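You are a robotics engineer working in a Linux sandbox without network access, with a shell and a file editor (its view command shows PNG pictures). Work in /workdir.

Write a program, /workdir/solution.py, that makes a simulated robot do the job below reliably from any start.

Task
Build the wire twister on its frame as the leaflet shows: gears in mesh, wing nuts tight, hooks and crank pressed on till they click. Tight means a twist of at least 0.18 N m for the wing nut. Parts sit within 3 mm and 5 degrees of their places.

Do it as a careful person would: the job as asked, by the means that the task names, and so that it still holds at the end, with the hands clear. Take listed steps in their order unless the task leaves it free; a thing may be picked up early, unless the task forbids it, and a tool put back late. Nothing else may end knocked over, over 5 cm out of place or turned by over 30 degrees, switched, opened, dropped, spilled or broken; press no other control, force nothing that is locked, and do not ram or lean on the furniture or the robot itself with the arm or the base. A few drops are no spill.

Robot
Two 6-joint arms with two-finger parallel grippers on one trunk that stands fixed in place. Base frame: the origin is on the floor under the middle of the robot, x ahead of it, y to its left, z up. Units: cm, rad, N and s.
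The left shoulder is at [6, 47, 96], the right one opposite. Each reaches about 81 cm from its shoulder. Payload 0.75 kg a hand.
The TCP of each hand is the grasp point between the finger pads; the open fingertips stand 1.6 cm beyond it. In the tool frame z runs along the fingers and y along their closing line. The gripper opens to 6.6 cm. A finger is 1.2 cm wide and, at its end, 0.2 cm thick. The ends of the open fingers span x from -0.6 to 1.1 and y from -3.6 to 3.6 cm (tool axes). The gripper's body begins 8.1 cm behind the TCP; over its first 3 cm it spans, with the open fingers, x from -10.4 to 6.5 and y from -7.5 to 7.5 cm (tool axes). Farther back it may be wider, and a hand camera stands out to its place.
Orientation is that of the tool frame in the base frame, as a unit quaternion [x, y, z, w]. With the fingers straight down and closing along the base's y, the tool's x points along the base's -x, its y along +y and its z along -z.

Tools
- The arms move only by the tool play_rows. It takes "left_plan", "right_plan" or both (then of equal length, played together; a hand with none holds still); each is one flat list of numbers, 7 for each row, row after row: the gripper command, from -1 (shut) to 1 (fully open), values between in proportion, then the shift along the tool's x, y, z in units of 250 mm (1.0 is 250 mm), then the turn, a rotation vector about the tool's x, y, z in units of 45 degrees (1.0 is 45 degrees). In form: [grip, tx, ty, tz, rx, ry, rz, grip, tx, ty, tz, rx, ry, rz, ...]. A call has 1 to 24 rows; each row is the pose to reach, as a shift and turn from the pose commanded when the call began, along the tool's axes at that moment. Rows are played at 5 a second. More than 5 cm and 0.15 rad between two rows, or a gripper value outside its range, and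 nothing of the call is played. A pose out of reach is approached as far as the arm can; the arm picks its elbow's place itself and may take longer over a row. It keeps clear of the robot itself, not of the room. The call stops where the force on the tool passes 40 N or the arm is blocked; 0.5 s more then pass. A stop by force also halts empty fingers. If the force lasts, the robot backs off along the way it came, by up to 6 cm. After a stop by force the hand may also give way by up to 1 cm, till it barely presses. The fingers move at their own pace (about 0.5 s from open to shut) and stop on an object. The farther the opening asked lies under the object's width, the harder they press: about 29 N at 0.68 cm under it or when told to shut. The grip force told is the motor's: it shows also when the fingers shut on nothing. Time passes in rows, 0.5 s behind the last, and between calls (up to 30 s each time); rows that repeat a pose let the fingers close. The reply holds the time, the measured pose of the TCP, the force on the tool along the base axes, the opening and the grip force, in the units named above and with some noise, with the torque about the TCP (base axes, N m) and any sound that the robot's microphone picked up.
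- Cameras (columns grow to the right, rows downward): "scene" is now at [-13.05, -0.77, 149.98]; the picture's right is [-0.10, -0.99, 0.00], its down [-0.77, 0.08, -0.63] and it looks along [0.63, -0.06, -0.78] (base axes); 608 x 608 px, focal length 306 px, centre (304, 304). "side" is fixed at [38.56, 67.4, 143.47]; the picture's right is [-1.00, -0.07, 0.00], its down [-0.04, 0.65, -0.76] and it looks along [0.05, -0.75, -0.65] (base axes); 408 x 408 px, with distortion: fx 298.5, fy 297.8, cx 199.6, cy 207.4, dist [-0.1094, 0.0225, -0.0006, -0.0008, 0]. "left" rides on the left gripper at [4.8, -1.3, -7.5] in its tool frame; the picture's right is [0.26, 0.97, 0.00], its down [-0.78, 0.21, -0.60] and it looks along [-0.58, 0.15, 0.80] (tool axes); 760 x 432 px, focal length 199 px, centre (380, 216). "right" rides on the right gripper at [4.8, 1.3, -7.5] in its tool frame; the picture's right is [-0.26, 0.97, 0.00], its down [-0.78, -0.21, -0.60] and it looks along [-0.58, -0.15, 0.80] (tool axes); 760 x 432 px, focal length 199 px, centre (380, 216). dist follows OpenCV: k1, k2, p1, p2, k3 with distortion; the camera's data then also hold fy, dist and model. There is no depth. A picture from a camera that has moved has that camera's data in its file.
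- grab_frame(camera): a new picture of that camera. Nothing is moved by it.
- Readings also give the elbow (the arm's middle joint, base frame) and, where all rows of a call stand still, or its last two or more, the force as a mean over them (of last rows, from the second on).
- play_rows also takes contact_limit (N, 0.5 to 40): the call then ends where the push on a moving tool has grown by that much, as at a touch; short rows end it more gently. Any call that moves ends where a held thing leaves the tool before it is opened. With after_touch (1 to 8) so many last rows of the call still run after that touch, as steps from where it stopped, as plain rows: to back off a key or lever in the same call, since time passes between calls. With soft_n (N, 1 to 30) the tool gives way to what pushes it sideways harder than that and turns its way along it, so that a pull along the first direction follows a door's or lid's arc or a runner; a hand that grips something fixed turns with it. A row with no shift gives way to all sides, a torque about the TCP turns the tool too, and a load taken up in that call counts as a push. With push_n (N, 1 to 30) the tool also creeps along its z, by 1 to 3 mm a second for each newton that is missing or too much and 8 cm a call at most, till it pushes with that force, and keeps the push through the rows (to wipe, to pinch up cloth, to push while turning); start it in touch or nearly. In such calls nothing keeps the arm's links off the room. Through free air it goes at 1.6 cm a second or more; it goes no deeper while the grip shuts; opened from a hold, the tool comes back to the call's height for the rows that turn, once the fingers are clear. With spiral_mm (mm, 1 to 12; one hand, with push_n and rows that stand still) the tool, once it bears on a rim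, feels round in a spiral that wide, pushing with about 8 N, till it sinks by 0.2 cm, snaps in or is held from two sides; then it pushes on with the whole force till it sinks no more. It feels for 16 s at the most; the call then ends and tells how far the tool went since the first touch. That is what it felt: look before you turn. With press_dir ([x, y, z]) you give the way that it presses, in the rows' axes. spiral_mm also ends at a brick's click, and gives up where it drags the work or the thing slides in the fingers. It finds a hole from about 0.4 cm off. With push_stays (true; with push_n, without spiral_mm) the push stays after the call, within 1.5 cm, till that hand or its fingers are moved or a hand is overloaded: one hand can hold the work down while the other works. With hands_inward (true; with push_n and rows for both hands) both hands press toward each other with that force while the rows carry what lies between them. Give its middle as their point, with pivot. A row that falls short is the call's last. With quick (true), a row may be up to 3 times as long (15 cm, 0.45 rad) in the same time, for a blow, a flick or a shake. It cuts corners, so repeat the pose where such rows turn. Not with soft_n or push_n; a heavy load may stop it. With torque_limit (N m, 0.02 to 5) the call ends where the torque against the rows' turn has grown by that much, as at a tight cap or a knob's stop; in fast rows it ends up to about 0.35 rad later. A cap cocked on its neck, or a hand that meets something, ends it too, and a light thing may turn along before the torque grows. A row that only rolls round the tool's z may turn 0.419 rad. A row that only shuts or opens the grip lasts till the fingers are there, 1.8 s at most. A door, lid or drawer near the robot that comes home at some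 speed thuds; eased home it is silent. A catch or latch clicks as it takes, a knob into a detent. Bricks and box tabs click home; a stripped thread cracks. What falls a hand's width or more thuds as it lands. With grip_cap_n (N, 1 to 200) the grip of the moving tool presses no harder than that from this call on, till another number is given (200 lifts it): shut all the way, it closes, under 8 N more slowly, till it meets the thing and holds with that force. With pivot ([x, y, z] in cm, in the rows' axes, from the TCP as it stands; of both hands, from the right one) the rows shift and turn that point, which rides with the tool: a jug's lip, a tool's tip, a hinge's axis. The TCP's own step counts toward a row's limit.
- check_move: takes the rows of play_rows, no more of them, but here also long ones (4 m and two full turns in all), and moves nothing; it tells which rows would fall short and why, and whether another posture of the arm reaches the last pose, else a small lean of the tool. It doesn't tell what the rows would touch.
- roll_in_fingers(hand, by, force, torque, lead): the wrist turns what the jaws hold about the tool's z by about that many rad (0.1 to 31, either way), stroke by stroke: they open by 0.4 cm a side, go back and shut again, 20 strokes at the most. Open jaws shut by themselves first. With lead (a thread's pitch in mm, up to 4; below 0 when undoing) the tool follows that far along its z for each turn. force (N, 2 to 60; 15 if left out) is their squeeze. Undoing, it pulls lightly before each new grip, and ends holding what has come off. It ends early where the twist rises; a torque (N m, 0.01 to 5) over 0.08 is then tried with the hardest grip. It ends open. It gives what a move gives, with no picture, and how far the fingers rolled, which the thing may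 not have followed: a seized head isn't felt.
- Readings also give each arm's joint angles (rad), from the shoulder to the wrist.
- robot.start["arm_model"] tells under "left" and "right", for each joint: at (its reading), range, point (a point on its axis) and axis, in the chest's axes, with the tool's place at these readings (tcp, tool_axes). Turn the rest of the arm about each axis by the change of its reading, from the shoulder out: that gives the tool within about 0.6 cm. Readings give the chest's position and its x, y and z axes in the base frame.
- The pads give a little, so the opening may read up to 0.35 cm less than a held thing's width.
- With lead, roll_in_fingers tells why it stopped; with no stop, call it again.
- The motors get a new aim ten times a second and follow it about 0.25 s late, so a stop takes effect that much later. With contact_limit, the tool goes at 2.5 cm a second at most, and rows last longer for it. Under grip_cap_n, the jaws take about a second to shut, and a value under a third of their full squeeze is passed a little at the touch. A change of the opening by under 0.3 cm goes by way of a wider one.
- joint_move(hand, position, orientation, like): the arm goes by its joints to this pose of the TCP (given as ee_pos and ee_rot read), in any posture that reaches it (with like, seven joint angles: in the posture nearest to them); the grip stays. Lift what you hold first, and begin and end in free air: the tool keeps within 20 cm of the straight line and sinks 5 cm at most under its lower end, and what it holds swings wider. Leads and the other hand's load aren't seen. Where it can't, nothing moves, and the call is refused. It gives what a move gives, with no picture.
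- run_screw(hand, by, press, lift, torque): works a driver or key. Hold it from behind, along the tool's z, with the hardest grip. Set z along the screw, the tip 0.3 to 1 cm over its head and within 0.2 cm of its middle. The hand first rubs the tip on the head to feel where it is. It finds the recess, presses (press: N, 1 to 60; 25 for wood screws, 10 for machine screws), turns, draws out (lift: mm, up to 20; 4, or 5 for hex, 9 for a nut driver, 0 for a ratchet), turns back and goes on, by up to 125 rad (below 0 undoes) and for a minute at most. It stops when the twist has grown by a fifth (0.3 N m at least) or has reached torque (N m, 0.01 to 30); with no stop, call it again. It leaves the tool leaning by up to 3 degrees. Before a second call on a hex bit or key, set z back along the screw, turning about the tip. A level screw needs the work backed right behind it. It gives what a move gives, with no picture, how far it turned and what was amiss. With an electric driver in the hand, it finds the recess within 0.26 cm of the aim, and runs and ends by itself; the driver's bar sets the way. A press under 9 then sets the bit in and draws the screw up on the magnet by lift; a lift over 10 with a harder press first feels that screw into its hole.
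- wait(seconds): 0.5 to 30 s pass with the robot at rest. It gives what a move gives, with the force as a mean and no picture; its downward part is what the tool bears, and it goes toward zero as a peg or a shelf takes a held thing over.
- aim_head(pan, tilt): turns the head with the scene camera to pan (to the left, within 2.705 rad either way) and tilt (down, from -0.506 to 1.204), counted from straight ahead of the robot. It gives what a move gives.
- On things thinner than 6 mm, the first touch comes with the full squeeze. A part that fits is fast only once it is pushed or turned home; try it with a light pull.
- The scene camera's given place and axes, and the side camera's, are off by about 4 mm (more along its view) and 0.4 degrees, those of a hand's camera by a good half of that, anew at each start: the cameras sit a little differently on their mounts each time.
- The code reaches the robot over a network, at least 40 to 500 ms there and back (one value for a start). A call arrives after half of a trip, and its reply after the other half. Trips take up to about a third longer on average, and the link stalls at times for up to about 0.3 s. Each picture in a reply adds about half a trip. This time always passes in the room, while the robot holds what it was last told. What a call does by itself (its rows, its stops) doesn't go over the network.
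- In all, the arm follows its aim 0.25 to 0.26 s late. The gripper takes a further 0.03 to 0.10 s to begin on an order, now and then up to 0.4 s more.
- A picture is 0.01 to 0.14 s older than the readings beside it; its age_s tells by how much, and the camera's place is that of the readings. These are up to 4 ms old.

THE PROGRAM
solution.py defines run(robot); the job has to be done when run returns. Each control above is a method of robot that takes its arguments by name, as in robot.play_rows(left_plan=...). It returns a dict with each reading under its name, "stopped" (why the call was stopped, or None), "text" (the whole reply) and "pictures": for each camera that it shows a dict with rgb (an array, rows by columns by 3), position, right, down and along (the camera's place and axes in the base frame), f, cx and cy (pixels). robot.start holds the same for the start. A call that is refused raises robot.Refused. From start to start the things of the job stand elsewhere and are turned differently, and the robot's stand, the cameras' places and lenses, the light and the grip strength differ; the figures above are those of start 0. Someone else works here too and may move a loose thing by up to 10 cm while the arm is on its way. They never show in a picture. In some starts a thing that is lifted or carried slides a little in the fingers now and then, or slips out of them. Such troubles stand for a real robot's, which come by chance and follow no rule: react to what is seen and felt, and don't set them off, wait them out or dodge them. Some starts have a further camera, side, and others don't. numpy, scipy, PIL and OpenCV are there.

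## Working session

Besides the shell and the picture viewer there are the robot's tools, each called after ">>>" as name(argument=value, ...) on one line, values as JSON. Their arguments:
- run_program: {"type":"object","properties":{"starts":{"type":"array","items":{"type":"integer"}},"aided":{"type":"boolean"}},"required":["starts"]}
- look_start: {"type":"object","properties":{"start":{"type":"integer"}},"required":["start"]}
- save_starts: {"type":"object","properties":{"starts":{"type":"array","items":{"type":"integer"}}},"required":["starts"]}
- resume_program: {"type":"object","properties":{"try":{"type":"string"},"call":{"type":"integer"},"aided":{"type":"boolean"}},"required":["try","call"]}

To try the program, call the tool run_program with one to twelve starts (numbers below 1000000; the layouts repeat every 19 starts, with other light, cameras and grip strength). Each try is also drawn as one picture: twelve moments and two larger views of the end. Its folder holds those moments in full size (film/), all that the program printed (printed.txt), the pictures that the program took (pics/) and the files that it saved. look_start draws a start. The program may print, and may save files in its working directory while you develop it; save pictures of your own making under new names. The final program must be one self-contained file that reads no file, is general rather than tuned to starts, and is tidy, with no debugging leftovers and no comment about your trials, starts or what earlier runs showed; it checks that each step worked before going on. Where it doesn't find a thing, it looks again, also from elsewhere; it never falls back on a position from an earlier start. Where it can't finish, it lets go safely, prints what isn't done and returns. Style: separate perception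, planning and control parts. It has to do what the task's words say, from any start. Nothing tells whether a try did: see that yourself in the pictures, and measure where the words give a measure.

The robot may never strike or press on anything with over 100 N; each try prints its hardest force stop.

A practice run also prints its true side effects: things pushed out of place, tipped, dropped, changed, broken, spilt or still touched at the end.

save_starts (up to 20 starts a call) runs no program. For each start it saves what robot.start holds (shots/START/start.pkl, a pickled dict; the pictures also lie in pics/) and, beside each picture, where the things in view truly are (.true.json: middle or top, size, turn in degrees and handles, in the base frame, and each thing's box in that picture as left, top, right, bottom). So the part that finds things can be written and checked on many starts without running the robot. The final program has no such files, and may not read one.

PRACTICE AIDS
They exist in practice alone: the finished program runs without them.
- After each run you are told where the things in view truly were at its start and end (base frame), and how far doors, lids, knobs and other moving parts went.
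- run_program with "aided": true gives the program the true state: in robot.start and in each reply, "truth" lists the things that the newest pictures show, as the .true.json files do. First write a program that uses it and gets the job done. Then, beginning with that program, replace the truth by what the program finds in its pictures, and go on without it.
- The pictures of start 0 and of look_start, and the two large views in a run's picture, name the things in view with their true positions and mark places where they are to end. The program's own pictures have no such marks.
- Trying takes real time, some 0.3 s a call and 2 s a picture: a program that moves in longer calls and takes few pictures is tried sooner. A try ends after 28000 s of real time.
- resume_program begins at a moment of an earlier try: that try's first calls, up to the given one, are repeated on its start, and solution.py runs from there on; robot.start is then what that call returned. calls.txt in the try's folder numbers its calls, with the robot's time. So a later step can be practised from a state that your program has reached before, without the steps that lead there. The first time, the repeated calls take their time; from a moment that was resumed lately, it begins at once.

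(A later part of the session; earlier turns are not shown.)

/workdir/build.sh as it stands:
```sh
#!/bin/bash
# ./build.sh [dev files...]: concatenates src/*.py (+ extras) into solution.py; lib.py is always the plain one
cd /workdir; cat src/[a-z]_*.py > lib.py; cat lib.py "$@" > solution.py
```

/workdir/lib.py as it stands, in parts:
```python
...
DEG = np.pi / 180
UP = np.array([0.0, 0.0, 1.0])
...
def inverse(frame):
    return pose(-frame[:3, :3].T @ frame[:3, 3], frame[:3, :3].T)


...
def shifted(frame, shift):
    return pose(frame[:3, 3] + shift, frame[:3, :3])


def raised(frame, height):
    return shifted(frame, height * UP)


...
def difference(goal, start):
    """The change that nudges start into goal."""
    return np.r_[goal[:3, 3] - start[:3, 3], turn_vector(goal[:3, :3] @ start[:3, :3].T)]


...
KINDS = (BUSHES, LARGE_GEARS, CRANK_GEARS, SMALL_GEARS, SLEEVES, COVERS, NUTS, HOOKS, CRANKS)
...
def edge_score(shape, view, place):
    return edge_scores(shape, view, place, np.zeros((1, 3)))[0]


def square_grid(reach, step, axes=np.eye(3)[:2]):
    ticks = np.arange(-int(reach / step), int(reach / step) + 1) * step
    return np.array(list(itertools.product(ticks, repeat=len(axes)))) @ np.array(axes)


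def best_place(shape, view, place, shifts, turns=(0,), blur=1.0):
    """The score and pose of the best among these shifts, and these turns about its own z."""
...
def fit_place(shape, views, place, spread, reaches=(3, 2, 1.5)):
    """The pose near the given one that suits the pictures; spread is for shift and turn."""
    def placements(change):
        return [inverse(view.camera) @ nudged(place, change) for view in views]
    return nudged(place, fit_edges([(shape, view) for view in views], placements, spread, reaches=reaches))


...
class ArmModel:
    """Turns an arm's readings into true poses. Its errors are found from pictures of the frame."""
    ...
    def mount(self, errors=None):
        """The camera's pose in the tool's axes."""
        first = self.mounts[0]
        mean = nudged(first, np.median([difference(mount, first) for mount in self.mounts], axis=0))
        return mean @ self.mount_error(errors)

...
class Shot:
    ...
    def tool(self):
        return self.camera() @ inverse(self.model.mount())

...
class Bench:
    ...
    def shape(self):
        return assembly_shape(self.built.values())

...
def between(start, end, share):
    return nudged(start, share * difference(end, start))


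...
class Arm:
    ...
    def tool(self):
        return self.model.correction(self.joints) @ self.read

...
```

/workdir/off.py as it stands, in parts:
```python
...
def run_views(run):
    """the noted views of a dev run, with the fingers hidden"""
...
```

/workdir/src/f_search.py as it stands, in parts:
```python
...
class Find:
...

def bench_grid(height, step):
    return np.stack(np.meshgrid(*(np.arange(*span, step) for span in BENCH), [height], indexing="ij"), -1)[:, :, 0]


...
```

```bash
cd /workdir
python3 - <<'EOF'
p='src/f_search.py'; s=open(p).read()
s=s.replace("def bench_grid(",'''def sight_held(shape, view, tool, held):
    """Where the view shows a part that the tool held so, and that may have slid between the pads."""
    expected, yaw = tool @ held, 0.03 if shape.period else 1e-4
    near = fit_place(shape, [view], expected, [0.1, 0.1, 0.03, 0.002, 0.002, yaw], (1.5, 1.5))
    slides = square_grid(0.8, 0.07, [np.cross(tool[:3, 1], UP), UP]) - 0.4 * UP
    far = fit_place(shape, [view], best_place(shape, view, expected, slides, blur=0.8)[1],
                    [0.1, 0.1, 0.15, 0.02, 0.02, yaw], (2, 1.5, 1.5))
    near_score, far_score = (edge_score(shape, view, place) for place in (near, far))
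    return Find(far_score, far) if far_score > near_score + 0.15 else Find(near_score, between(expected, near, 0.5))


def bench_grid(''')
open(p,'w').write(s)
EOF
./build.sh; cat > /tmp/t6.py <<'EOF'
import sys;sys.path.insert(0,'/workdir')
from ds import *
SH={k.shape.name:k.shape for k in KINDS};ims=[]
for s in (21,22,23,26,28):
    V,d=run_views(f'031_start{s}');M={}
    for k,(e,m) in d['models'].items(): M[k]=ArmModel(k);M[k].errors=e;M[k].mounts=m
    o=[]
    for x in V:
        if x['tag']!='held': continue
        sh=SH[x['shape']];tool=x['camera']@inverse(M[x['side']].mount());pl=x['place']
        if s==23 and x['n']==62: pl=shifted(pl,[.2,.26,.14])
        f=sight_held(sh,x['v'],tool,inverse(tool)@pl);r=difference(f.place,pl)
        # synthetic: pretend we expected it 6 mm higher
        g=sight_held(sh,x['v'],tool,inverse(tool)@raised(pl,.6));e=difference(g.place,pl)
        o.append('%s %.2f%s/%.1f,%.1f'%(sh.name[:3],f.score,'' if np.linalg.norm(r[:3])<.07 else ' JUMP%s'%(np.r_[r[:3]*10,r[3:]/DEG].round(1)),10*np.linalg.norm(e[:2]),10*e[2]))
    print(s,' | '.join(o))
EOF
OMP_NUM_THREADS=1 python3 /tmp/t6.py
```

```text
21 bus 0.68/0.3,-0.9 | bus 0.66/2.6,-2.1 | bus 0.51/4.6,-2.5 | bus 0.64/1.2,0.8 | bus 0.66/2.0,1.5 | lar 0.50/1.2,1.1 | sma 0.40/0.6,1.1 | sma 0.36/1.6,1.5 | sma 0.50/0.9,1.1 | cra 0.54/0.4,0.9 | sle 0.69/1.5,-0.2 | sle 0.77/0.5,-0.9 | sle 0.67/0.1,-0.9 | cov 0.62/0.3,0.1
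22 bus 0.70/0.1,0.4 | bus 0.67/0.5,0.1 | bus 0.59/1.9,0.1 | bus 0.70/0.3,0.1 | bus 0.76/1.1,0.1 | lar 0.54/0.8,0.6 | sma 0.34/1.7,1.5 | sma 0.38/2.4,2.0 | sma 0.51/0.4,-0.1 | cra 0.50/0.1,-0.1 | sle 0.78/0.4,0.2 | sle 0.66/0.1,0.2 | sle 0.62/0.2,-0.4 | cov 0.55/0.2,-0.2 | win 0.56/1.0,-2.8 | win 0.51/0.9,1.8 | win 0.57/1.9,-1.7 | hoo 0.71/2.7,-1.5 | hoo 0.67 JUMP[ 2.8  2.4 -2.  -0.  -0.1  0. ]/3.7,-1.9 | hoo 0.60/1.9,-2.8 | cra 0.70/0.5,-0.5
23 bus 0.63/1.3,-0.7 | bus 0.64/6.0,-3.4 | bus 0.69/1.2,0.6 | bus 0.67/1.8,0.8 | bus 0.80/1.0,0.3 | lar 0.59/0.3,0.6 | sma 0.49/0.2,0.5 | sma 0.43/1.0,0.7 | sma 0.46/0.3,0.5 | cra 0.59/0.1,0.5 | cra 0.63 JUMP[-0.3 -0.4 -4.9  0.2  0.2  0.5]/0.1,-5.2 | sle 0.92/0.0,0.3 | sle 0.75/0.0,0.5 | sle 0.62/0.2,1.0 | cov 0.61/0.1,0.0 | win 0.64/0.8,-0.7 | win 0.60/0.3,0.8 | win 0.62/0.3,-0.2
26 bus 0.68/1.3,-1.4 | bus 0.72/0.9,-0.6 | bus 0.81/0.6,0.3 | bus 0.76/1.1,0.7 | bus 0.80/1.3,-1.0 | lar 0.61/0.2,0.4 | sma 0.47/0.5,0.9 | sma 0.54/0.8,0.6 | sma 0.61/0.2,0.2 | cra 0.56/0.1,0.4 | sle 0.81/0.5,0.2 | sle 0.87/0.7,0.1 | sle 0.74/1.3,-2.6 | cov 0.60/0.2,-0.2 | win 0.64/0.0,0.6 | win 0.64/0.1,0.1 | win 0.66/0.2,-0.1 | hoo 0.90/0.7,-0.4 | hoo 0.94/1.0,-0.2 | hoo 0.78/0.8,-1.6
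28 bus 0.77/1.2,-0.4 | bus 0.80/0.5,0.3 | bus 0.87/0.5,0.0 | bus 0.67/3.8,2.6 | bus 0.68/0.7,-0.2 | lar 0.60/0.1,0.6 | sma 0.45/1.0,0.9 | sma 0.48/1.1,0.9 | sma 0.54/1.4,-1.4 | cra 0.61/0.2,1.0 | sle 0.78/0.0,-0.1
```

```bash
cd /workdir && ls -la . src && wc -l src/*.py && cat build.sh
```

```text
.:
total 260
drwxr-xr-x  8 agent agent  4096 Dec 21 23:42 .
drwxr-xr-x 22 root  root   4096 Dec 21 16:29 ..
-rwxr-xr-x  1 agent agent   195 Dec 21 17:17 build.sh
-rw-r--r--  1 agent agent  5832 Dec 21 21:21 dev.py
-rw-r--r--  1 agent agent  2888 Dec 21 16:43 devlib.py
-rw-r--r--  1 agent agent  1642 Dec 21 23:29 ds.py
-rw-r--r--  1 agent agent  1407 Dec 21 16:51 fitlib.py
-rwxr-xr-x  1 agent agent   353 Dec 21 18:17 lg.sh
-rw-r--r--  1 agent agent 85386 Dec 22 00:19 lib.py
-rw-r--r--  1 agent agent  1549 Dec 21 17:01 mont.py
-rw-r--r--  1 agent agent  4172 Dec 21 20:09 off.py
drwxr-xr-x  2 agent agent  4096 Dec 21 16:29 pics
-rw-r--r--  1 agent agent  1192 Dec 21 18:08 plot.py
-rw-r--r--  1 agent agent  3258 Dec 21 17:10 prog.py
-rwxr-xr-x  1 agent agent   479 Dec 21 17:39 res.sh
drwxr-xr-x 59 agent agent  4096 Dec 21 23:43 runs
drwxr-xr-x 21 agent agent  4096 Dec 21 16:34 shots
-rw-r--r--  1 agent agent 85386 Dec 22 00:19 solution.py
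drwxr-xr-x  2 agent agent  4096 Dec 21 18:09 src
drwxr-xr-x  3 agent agent  4096 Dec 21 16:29 start0
drwxr-xr-x  2 agent agent  4096 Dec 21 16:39 v

src:
total 112
drwxr-xr-x 2 agent agent  4096 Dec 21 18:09 .
drwxr-xr-x 8 agent agent  4096 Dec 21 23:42 ..
-rw-r--r-- 1 agent agent  6130 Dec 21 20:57 a_geometry.py
-rw-r--r-- 1 agent agent  6351 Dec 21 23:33 b_shapes.py
-rw-r--r-- 1 agent agent  9281 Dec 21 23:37 c_kit.py
-rw-r--r-- 1 agent agent  7911 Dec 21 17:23 d_vision.py
-rw-r--r-- 1 agent agent  5843 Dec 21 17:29 e_calib.py
-rw-r--r-- 1 agent agent  8393 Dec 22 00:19 f_search.py
-rw-r--r-- 1 agent agent  8843 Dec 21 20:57 g_planning.py
-rw-r--r-- 1 agent agent 10335 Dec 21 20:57 h_control.py
-rw-r--r-- 1 agent agent 22299 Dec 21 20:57 i_job.py
  186 src/a_geometry.py
  135 src/b_shapes.py
  172 src/c_kit.py
  152 src/d_vision.py
  124 src/e_calib.py
  156 src/f_search.py
  190 src/g_planning.py
  204 src/h_control.py
  426 src/i_job.py
 1745 total
#!/bin/bash
# ./build.sh [dev files...]: concatenates src/*.py (+ extras) into solution.py; lib.py is always the plain one
cd /workdir; cat src/[a-z]_*.py > lib.py; cat lib.py "$@" > solution.py
```

```bash
cd /workdir && cat src/a_geometry.py src/b_shapes.py src/c_kit.py
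```

```text
"""Builds the wire twister of the leaflet on its frame.

The program has five parts: geometry (poses, arm kinematics, shapes of the kit), perception,
planning, control and the job itself. Units are cm, rad, N and s. A pose is a 4 x 4 matrix.
"""
import functools
import itertools
from dataclasses import dataclass, field

import cv2
import numpy as np
from scipy.optimize import least_squares
from scipy.spatial.transform import Rotation

# ======================================================================================
# Geometry: poses
# ======================================================================================

DEG = np.pi / 180
UP = np.array([0.0, 0.0, 1.0])


class Setback(Exception):
    """A step did not work out."""


def pose(position=(0, 0, 0), rotation=None):
    result = np.eye(4)
    result[:3, 3] = position
    if rotation is not None:
        result[:3, :3] = rotation
    return result


def turn(vector):
    return cv2.Rodrigues(np.array(vector, float))[0]


def turn_vector(rotation):
    return Rotation.from_matrix(rotation[:3, :3]).as_rotvec()


def about_z(angle):
    c, s = np.cos(angle), np.sin(angle)
    return np.array([[c, -s, 0], [s, c, 0], [0, 0, 1]])


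def about_y(angle):
    c, s = np.cos(angle), np.sin(angle)
    return np.array([[c, 0, s], [0, 1, 0], [-s, 0, c]])


def inverse(frame):
    return pose(-frame[:3, :3].T @ frame[:3, 3], frame[:3, :3].T)


def apply(frame, points):
    return np.asarray(points, float) @ frame[:3, :3].T + frame[:3, 3]


def shifted(frame, shift):
    return pose(frame[:3, 3] + shift, frame[:3, :3])


def raised(frame, height):
    return shifted(frame, height * UP)


def spun(frame, point, angle):
    """The pose turned about the upright through a point."""
    return pose(point, about_z(angle)) @ shifted(frame, -point)


def nudged(frame, change):
    """The pose shifted by change[:3] and turned about its origin by change[3:], in outer axes."""
    return pose(frame[:3, 3] + change[:3], turn(change[3:6]) @ frame[:3, :3])


def difference(goal, start):
    """The change that nudges start into goal."""
    return np.r_[goal[:3, 3] - start[:3, 3], turn_vector(goal[:3, :3] @ start[:3, :3].T)]


def yaw_of(frame):
    return np.arctan2(frame[1, 0] - frame[0, 1], frame[0, 0] + frame[1, 1])


def lean_of(frame):
    return np.arccos(np.clip(frame[2, 2], -1, 1))


def spacing(a, b):
    """Level distance between two poses."""
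    return np.linalg.norm(a[:2, 3] - b[:2, 3])


def wrap(angle, period=2 * np.pi):
    return (angle + period / 2) % period - period / 2


def unit(vectors):
    return vectors / np.maximum(np.linalg.norm(vectors, axis=-1, keepdims=True), 1e-9)


def ramp(value, low, high):
    return np.clip((value - low) / (high - low), 0, 1)


def ring(radius, height, count, centre=(0, 0)):
    angles = np.arange(count) * 2 * np.pi / count
    return np.c_[centre[0] + radius * np.cos(angles), centre[1] + radius * np.sin(angles),
                 np.full(count, height)]


# ======================================================================================
# Geometry: the arms
# ======================================================================================

SHOULDERS = {"left": np.array([6.0, 47.0, 96.0]), "right": np.array([6.0, -47.0, 96.0])}
JOINT_SIGNS = {"left": np.array([-1, 1, 1, -1, 1, -1]), "right": np.ones(6)}
UPPER_ARM = np.array([5.95, 0.0, 30.0])
FOREARM = 30.0
HAND_LENGTH = 19.97
FINGERS_DOWN = np.diag([-1.0, 1.0, -1.0])
FULL_OPENING = 6.6


def links(joints):
    """Elbow, wrist and TCP (from the shoulder), the joint axes and the tool's rotation."""
    base = about_z(joints[0])
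    forearm = base @ about_y(joints[1] + joints[2])
    rolled = forearm @ about_z(joints[3])
    hand = rolled @ about_y(joints[4])
    elbow = base @ about_y(joints[1]) @ UPPER_ARM
    wrist = elbow + FOREARM * forearm[:, 2]
    points = np.array([elbow, wrist, wrist + HAND_LENGTH * hand[:, 2]])
    axes = np.array([UP, base[:, 1], base[:, 1], forearm[:, 2], rolled[:, 1], hand[:, 2]])
    return points, axes, hand @ about_z(joints[5])


def forward(side, joints):
    points, _, rotation = links(joints)
    return pose(SHOULDERS[side] + points[2], rotation)


def jacobian(joints):
    """Shift and turn of the tool (rows) for a turn of each joint (columns)."""
    (elbow, wrist, tcp), axes, _ = links(joints)
    pivots = np.array([0 * UP, 0 * UP, elbow, wrist, wrist, wrist])
    return np.c_[np.cross(axes, tcp - pivots), axes].T


def solve_joints(side, tool):
    """Joint angles of the elbow-up posture; out of reach, the elbow is straight."""
    wrist = tool[:3, 3] - HAND_LENGTH * tool[:3, 2] - SHOULDERS[side]
    upper, offset = np.linalg.norm(UPPER_ARM), np.arctan2(UPPER_ARM[0], UPPER_ARM[2])
    bend = np.arccos(np.clip((wrist @ wrist - upper ** 2 - FOREARM ** 2) / (2 * upper * FOREARM), -1, 1))
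    base = np.arctan2(wrist[1], wrist[0])
    shoulder = (np.arctan2(np.hypot(*wrist[:2]), wrist[2]) - offset
                - np.arctan2(FOREARM * np.sin(bend), upper + FOREARM * np.cos(bend)))
    rest = (about_z(base) @ about_y(shoulder + bend + offset)).T @ tool[:3, :3]
    return np.array([base, shoulder, bend + offset, np.arctan2(rest[1, 2], rest[0, 2]),
                     np.arccos(np.clip(rest[2, 2], -1, 1)), np.arctan2(rest[2, 1], -rest[2, 0])])


def gravity_levers(joints):
    """For each joint the lever (m) with which the weight beyond it turns it."""
    (elbow, wrist, tcp), axes, _ = links(joints)
    beyond = np.array([0 * UP, (elbow + wrist) / 4 + tcp / 2, 0.4 * wrist + 0.6 * tcp - elbow,
                       tcp - wrist, tcp - wrist, 0 * UP])
    return (axes[:, 1] * beyond[:, 0] - axes[:, 0] * beyond[:, 1]) / 100


def hand_rotation(azimuth, tilt):
    """Fingers down, closing level, their tips swung out toward the azimuth by the tilt."""
    return about_z(azimuth) @ about_y(-tilt) @ FINGERS_DOWN


def nearer_side(place):
    return min(SHOULDERS, key=lambda side: np.linalg.norm(SHOULDERS[side] - place[:3, 3]))


def bearing(side, point):
    return np.arctan2(point[1] - SHOULDERS[side][1], point[0] - SHOULDERS[side][0])


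# ======================================================================================
# Geometry: shapes, as far as their edges show in a picture
# ======================================================================================

class Lathe:
    """An upright solid of revolution; its profile lists (radius, height) from the bottom up."""

    def __init__(self, profile, centre=(0, 0), rims=None, step=0.22):
        self.radii, self.heights = np.array(profile, float).T
        self.centre, self.step = np.array(centre, float), step
        self.rims = profile if rims is None else rims

    def edges(self):
        return [circle_edge(radius, height, self.centre, self.step) for radius, height in self.rims]

    def silhouette(self, eye):
        away = eye[:2] - self.centre
        distance, azimuth = np.linalg.norm(away), np.arctan2(away[1], away[0])
        found = []
        for r0, r1, z0, z1 in zip(self.radii, self.radii[1:], self.heights, self.heights[1:]):
            if z1 - z0 < self.step:
                continue
            cosine = (r0 + (r1 - r0) / (z1 - z0) * (eye[2] - z0)) / max(distance, 1e-6)
            if abs(cosine) < 1:
                for angle in azimuth + np.arccos(cosine) * np.array([-1, 1]):
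                    out = np.array([np.cos(angle), np.sin(angle)])
                    found.append(line_edge(np.r_[self.centre + r0 * out, z0],
                                           np.r_[self.centre + r1 * out, z1], self.step))
        return found

    def contains(self, points):
        radius = np.interp(points[..., 2], self.heights, self.radii, left=0, right=0)
        between = (points[..., 2] > self.heights[0] + 0.02) & (points[..., 2] < self.heights[-1] - 0.02)
        return between & (np.linalg.norm(points[..., :2] - self.centre, axis=-1) < radius - 0.02)


class Prism:
    """A polygon drawn out between two heights, in axes that may be turned against the shape's."""
    GRID = 0.02

    def __init__(self, polygon, bottom, top, axes=np.eye(3), step=0.22, faces=(0, 1), corners=True):
        self.polygon, self.levels = np.array(polygon, float), (bottom, top)
        self.axes, self.step, self.faces, self.corners = axes, step, faces, corners
        self.origin = self.polygon.min(0) - 3 * self.GRID
        cells = np.round((self.polygon - self.origin) / self.GRID).astype(np.int32)
        mask = cv2.fillPoly(np.zeros(cells.max(0)[::-1] + 4, np.uint8), [cells], 1)
        self.mask = cv2.erode(mask, np.ones((3, 3))).astype(bool)

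    def edges(self):
        found = []
        for a, b in zip(self.polygon, np.roll(self.polygon, -1, 0)):
            found += [line_edge(np.r_[a, self.levels[face]], np.r_[b, self.levels[face]], self.step)
                      for face in self.faces]
            if self.corners:
                found.append(line_edge(np.r_[a, self.levels[0]], np.r_[a, self.levels[1]], self.step))
        return [(points @ self.axes.T, tangents @ self.axes.T) for points, tangents in found]

    def silhouette(self, eye):
        return []

    def contains(self, points):
        local = points @ self.axes
        cells = np.clip(np.round((local[..., :2] - self.origin) / self.GRID).astype(int),
                        0, np.array(self.mask.shape[::-1]) - 1)
        return (self.mask[cells[..., 1], cells[..., 0]]
                & (local[..., 2] > self.levels[0] + 0.02) & (local[..., 2] < self.levels[1] - 0.02))


class Mounted:
    """A solid set at a place within a greater shape. One that is not drawn only hides others."""

    def __init__(self, solid, place, drawn):
        self.solid, self.place, self.back, self.drawn = solid, place, inverse(place), drawn

    def edges(self):
        return moved_edges(self.solid.edges(), self.place) if self.drawn else []

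    def silhouette(self, eye):
        return moved_edges(self.solid.silhouette(apply(self.back, eye)), self.place) if self.drawn else []

    def contains(self, points):
        return self.solid.contains(apply(self.back, points))


def moved_edges(edges, place):
    return [(apply(place, points), tangents @ place[:3, :3].T) for points, tangents in edges]


def circle_edge(radius, height, centre=(0, 0), step=0.22):
    points = ring(radius, height, max(10, int(2 * np.pi * radius / step)), centre)
    return points, unit(np.cross(UP, points - np.r_[centre, height]))


def line_edge(start, end, step=0.22):
    start, end = np.array(start, float), np.array(end, float)
    count = max(1, round(np.linalg.norm(end - start) / step))
    return (start + np.outer((np.arange(count) + 0.5) / count, end - start),
            np.tile(unit(end - start), (count, 1)))


def rectangle(x0, x1, y0, y1):
    return [(x0, y0), (x1, y0), (x1, y1), (x0, y1)]


class Shape:
    """Solids, further edges on them (marks) and spots of known colour (paint)."""
    SIGHT_STEPS = np.geomspace(0.08, 6, 22)

    def __init__(self, name, solids, marks=(), paint=None, period=0.0, slack=0.65, clarity=0.75, core=None):
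        self.name, self.solids, self.marks, self.paint = name, solids, list(marks), paint or {}
        self.period = period  # the turn after which it looks the same; 0 for a round thing
        self.slack = slack  # how far from its origin the middle of its colour may seem to be
        self.clarity = clarity  # the share of its edges and colours that a good picture shows
        self.core = core  # a round piece of it, which can be found before its turn is known
        self.edges = [edge for solid in solids for edge in solid.edges()] + self.marks

    def contains(self, points):
        inside = np.zeros(points.shape[:-1], bool)
        for solid in self.solids:
            inside |= solid.contains(points)
        return inside

    def in_sight(self, points, eye):
        rays = points[:, None] + unit(eye - points)[:, None] * self.SIGHT_STEPS[:, None]
        return ~self.contains(rays).any(1)

    def contour(self, eye):
        """Points and tangents of the edges that are seen from the eye, all in the shape's axes."""
        edges = self.edges + [edge for solid in self.solids for edge in solid.silhouette(eye)]
        points, tangents = (np.vstack(column) for column in zip(*edges))
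        seen = self.in_sight(points, eye)
        seen &= np.abs(np.sum(tangents * unit(eye - points), axis=1)) < 0.97
        return points[seen], tangents[seen]


# ======================================================================================
# Geometry: the kit and the fingers
# ======================================================================================

TABLE_HEIGHT = 74.0
BOARD_HEIGHT = 2.6
BENCH = ((24, 78), (-58, 44))  # the stretch of table, in x and y, on which things are looked for

# The frame's origin is on top of its board, over the middle hole; x points away from the robot.
# A part's origin is the middle of its underside.
HOLES = {"middle": (0, 0), "left": (0, 4.26), "far": (3.689, -2.13), "near": (-3.689, -2.13),
         "crank": (0, -4.86)}
STUDS = {"far": (4.7, 5.12), "near": (-4.7, -8.18)}
STUD_HEIGHT = 3.75
THREAD_PITCH = 0.125
GEAR_MODULE = 0.3
GEAR_PIN = 1.4
WHEEL_TOP = 2.2
COVER_THICKNESS = 0.8


def stud(centre):
    return Lathe([(0.39, 0), (0.39, STUD_HEIGHT - 0.1), (0.29, STUD_HEIGHT)], centre,
                 rims=[(0.39, 0), (0.29, STUD_HEIGHT)], step=0.3)


def gear_shape(name, teeth, radius, height, colour):
    pitch = GEAR_MODULE * teeth / 2
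    tooth = np.array([(pitch - 0.38, -0.21), (pitch, -0.2), (pitch + 0.3, -0.09),
                      (pitch + 0.3, 0.09), (pitch, 0.2), (pitch - 0.38, 0.21)])
    outline = np.vstack([tooth @ about_z(2 * np.pi * k / teeth)[:2, :2].T for k in range(teeth)])
    shaft = Lathe([(radius, WHEEL_TOP), (radius, height - 0.2), (radius - 0.17, height)],
                  rims=[(radius, WHEEL_TOP), (radius - 0.17, height)])
    return Shape(name, [Prism(outline, GEAR_PIN, WHEEL_TOP, corners=False), shaft],
                 paint={colour: ring(pitch - 0.55, WHEEL_TOP, 12), f"not {colour}": ring(pitch + 1.2, GEAR_PIN, 12)},
                 period=2 * np.pi / teeth, slack=0.4 + 0.25 * pitch, clarity=0.55)


def nut_shape():
    wing = np.array([(0.75, 0.38), (1.8, 0.9), (1.8, 1.9), (1.55, 2.1), (1.1, 2.1), (0.66, 1.15)])
    upright = np.array([[1.0, 0, 0], [0, 0, -1], [0, 1, 0]])
    wings = [Prism(wing * [sign, 1], -0.19, 0.19, upright, corners=False) for sign in (1, -1)]
    hub = Shape("hub", [Lathe([(0.83, 0), (0.67, 1.15)])], [circle_edge(0.42, 1.15)])
    return Shape("wing nut", hub.solids + wings, hub.marks, period=np.pi, slack=0.9, clarity=0.55, core=hub,
                 paint={"steel": ring(0.45, 1.15, 8), "table": ring(2.4, 0, 12)})


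FRAME = Shape("frame",
              [Prism(rectangle(-6.6, 6.6, -10.29, 7.29), -2.0, 0, step=0.6, faces=(1,), corners=False)]
              + [stud(centre) for centre in STUDS.values()],
              [circle_edge(0.72, 0, centre) for centre in HOLES.values()],
              paint={"pale": ring(5.9, 0, 16, (0, -1.5)), "not pale": ring(12, -BOARD_HEIGHT, 16, (0, -1.5))},
              period=2 * np.pi, slack=3.5, clarity=0.7)
BUSH = Shape("bush", [Lathe([(0.7, 0.9), (0.7, 1.2), (1.0, 1.2), (1.0, 1.8)], rims=[(1.0, 1.2), (1.0, 1.8)])],
             [circle_edge(0.54, 1.8)], paint={"brass": ring(0.7, 1.8, 8), "not brass": ring(1.9, 0.8, 12), "not table": ring(1.6, 1.2, 12)})
LARGE_GEAR = gear_shape("large gear", 18, 0.6, 4.1, "yellow")
CRANK_GEAR = gear_shape("crank gear", 14, 0.7, 4.9, "red")
SMALL_GEAR = gear_shape("small gear", 10, 0.6, 4.9, "white")
SLEEVE = Shape("sleeve", [Lathe([(0.9, 0), (0.9, 2.2)])], [circle_edge(0.54, 2.2)],
               paint={"steel": ring(0.7, 2.2, 8), "table": ring(2.0, 0, 12)}, slack=1.2, clarity=0.88)
KNOB = Lathe([(1.2, 1.0), (1.2, 2.4), (1.1, 2.5)], rims=[(1.2, 1.0), (1.15, 2.47)])
COVER = Shape("cover", [KNOB],
              Prism(rectangle(-6.2, 6.2, -9.7, 6.7), 0, COVER_THICKNESS, step=0.7, corners=False).edges()
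              + [circle_edge(0.66, COVER_THICKNESS, HOLES[name], 0.4) for name in HOLES if name != "middle"],
              paint={"black": ring(0.6, 2.2, 8), "not black": ring(2.6, 0.8, 12)},
              period=2 * np.pi, slack=1.0, clarity=0.5, core=Shape("knob", [KNOB]))
NUT = nut_shape()
HOOK = Shape("hook", [Lathe([(0.93, 0), (0.93, 1.6), (0.4, 2.1)], rims=[(0.93, 0), (0.93, 1.6)])],
             paint={"blue": ring(0.55, 1.3, 8), "not blue": ring(2.0, 0, 12)})
CRANK_HUB = Lathe([(1.08, 0), (1.08, 1.45)])
CRANK = Shape("crank", [CRANK_HUB, Prism(rectangle(0.8, 3.0, -0.58, 0.58), 0.1, 0.75),
                        Lathe([(0.66, 1.1), (0.66, 3.5), (0.45, 3.7)], (2.42, 0), rims=[(0.45, 3.7)])],
              paint={"black": ring(0.5, 1.1, 8), "not black": ring(2.2, 0, 12), "red": ring(0.3, 3.3, 4, (2.42, 0))},
              period=2 * np.pi, slack=1.4, clarity=0.62, core=Shape("hub", [CRANK_HUB]))


@dataclass(eq=False)
class Kind:
    """A sort of part, and how it is taken and put in."""
    shape: Shape
    count: int
    rest: float  # height of its underside over the table where it is laid out
    width: float  # between the fingers
    tips: float  # height of the fingertips over its underside when they hold it
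    depth: float  # how far it slides into or onto its place
    pillars: tuple  # upright cylinders (x, y, radius, height) that it fills
    sideways: float = None  # how far the hand's azimuth may be from its own x (None: any way)
    facing: float = 0.0  # the turn from its own x to that azimuth
    swing: float = 0.0  # how far it is turned clockwise at its place

    @property
    def height(self):
        return max(pillar[3] for pillar in self.pillars)


BUSHES = Kind(BUSH, 5, 0.6, 2.0, 1.15, 1.2, ((0, 0, 1.0, 1.8),))
LARGE_GEARS = Kind(LARGE_GEAR, 1, 0.6, 1.2, 2.5, GEAR_PIN, ((0, 0, 3.0, WHEEL_TOP), (0, 0, 0.6, 4.1)))
CRANK_GEARS = Kind(CRANK_GEAR, 1, 0.6, 1.4, 2.9, GEAR_PIN, ((0, 0, 2.4, WHEEL_TOP), (0, 0, 0.7, 4.9)))
SMALL_GEARS = Kind(SMALL_GEAR, 3, 0.6, 1.2, 2.9, GEAR_PIN, ((0, 0, 1.8, WHEEL_TOP), (0, 0, 0.6, 4.9)))
SLEEVES = Kind(SLEEVE, 2, 0, 1.8, 0.9, STUD_HEIGHT, ((0, 0, 0.9, 2.2),))
COVERS = Kind(COVER, 1, 0, 2.4, 1.15, 1.7, ((0, 0, 1.2, 2.5), (0, -1.5, 9.0, COVER_THICKNESS)))
NUTS = Kind(NUT, 2, 0, 3.6, 0.65, 0.75, ((0, 0, 0.85, 1.15), (1.2, 0, 0.6, 2.1), (-1.2, 0, 0.6, 2.1)),
            0.0, np.pi / 2, 50 * DEG)
HOOKS = Kind(HOOK, 3, 0, 1.86, 0.55, 1.0, ((0, 0, 0.93, 2.1), (0, 0, 0.75, 4.1)))
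CRANKS = Kind(CRANK, 1, 0, 2.16, 0.5, 1.0, ((0, 0, 1.08, 1.45), (1.5, 0, 0.65, 0.75), (2.42, 0, 0.7, 3.7)), 15 * DEG)
KINDS = (BUSHES, LARGE_GEARS, CRANK_GEARS, SMALL_GEARS, SLEEVES, COVERS, NUTS, HOOKS, CRANKS)


@dataclass(eq=False)
class Slot:
    """A place on the frame, and the kind of part that belongs there."""
    name: str
    kind: Kind
    spot: tuple
    height: float


COVER_TOP = 2.2 + COVER_THICKNESS
SLOTS = ([Slot(f"{name} bush", BUSHES, HOLES[name], -1.2) for name in ("crank", "far", "middle", "near", "left")]
         + [Slot("large gear", LARGE_GEARS, HOLES["middle"], -0.8)]
         + [Slot(f"{name} gear", SMALL_GEARS, HOLES[name], -0.8) for name in ("left", "far", "near")]
         + [Slot("crank gear", CRANK_GEARS, HOLES["crank"], -0.8)]
         + [Slot(f"{name} sleeve", SLEEVES, spot, 0) for name, spot in STUDS.items()]
         + [Slot("cover", COVERS, HOLES["middle"], 2.2)]
         + [Slot(f"{name} wing nut", NUTS, STUDS[name], COVER_TOP) for name in ("near", "far")]
         + [Slot(f"{name} hook", HOOKS, HOLES[name], COVER_TOP + 0.1) for name in ("left", "far", "near")]
         + [Slot("crank", CRANKS, HOLES["crank"], COVER_TOP + 0.1)])


@dataclass(eq=False)
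class Part:
    kind: Kind
    place: np.ndarray
    score: float = 1.0


def assembly_shape(parts):
    """The frame with these parts on it, whose places are in its axes. Teeth, wings and sleeves have play."""
    solids, marks = list(FRAME.solids), list(FRAME.marks)
    for part in parts:
        solids += [Mounted(solid, part.place, isinstance(solid, Lathe) and part.kind is not SLEEVES)
                   for solid in part.kind.shape.solids]
        marks += moved_edges(part.kind.shape.marks, part.place) if part.kind in (BUSHES, COVERS) else []
    return Shape("frame", solids, marks, FRAME.paint, FRAME.period, FRAME.slack, FRAME.clarity)


# One finger in the tool's axes, with y counted outward from its pad; the tips are off the TCP in x.
FINGER_TIP = np.array([(-0.15, 0, 1.57), (0.8, 0, 1.57), (-0.15, 0.27, 1.57), (0.8, 0.27, 1.57)])
FINGER_HULLS = [
    np.vstack([FINGER_TIP, [(-2.6, 0.65, -5.2), (-2.6, 2.6, -5.2), (1.87, 0.55, -3.6), (1.87, 2.5, -3.6),
                            (1.6, 0.65, -5.4), (1.6, 2.8, -5.4)]]),
    np.array([(x, y, z) for x, z in ((1.8, -3.5), (2.35, -3.85), (2.62, -4.4), (2.55, -5.0), (1.7, -5.6))
              for y in (0.68, 3.0)]),
    np.array([(x, y, z) for x in (-2.7, 1.9) for y in (0.75, 3.1) for z in (-5.2, -7.2)])]
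FINGER_EDGES = [((-0.15, 0, 1.57), (-1.23, 0.29, -1.43)), ((-0.15, 0, 1.57), (0.8, 0, 1.57)),
                ((0.8, 0.27, 1.57), (1.42, 1.54, -1.43))]
FINGER_RAIL = np.array([(x, y, z) for x in (-3, -9) for y in (-12, 12) for z in (-5.6, -7.3)])


def on_fingers(points, opening):
    """Points of the one finger, set on the two fingers of a gripper that is so far open."""
    return [(np.array(points) + [0, opening / 2, 0]) * [1, sign, 1] for sign in (1, -1)]


def hand_hulls(opening):
    return [hull for piece in FINGER_HULLS for hull in on_fingers(piece, opening)] + [FINGER_RAIL]


def finger_shape(opening):
    return Shape("fingers", [], [line_edge(*ends, 0.15) for edge in FINGER_EDGES for ends in on_fingers(edge, opening)])
```

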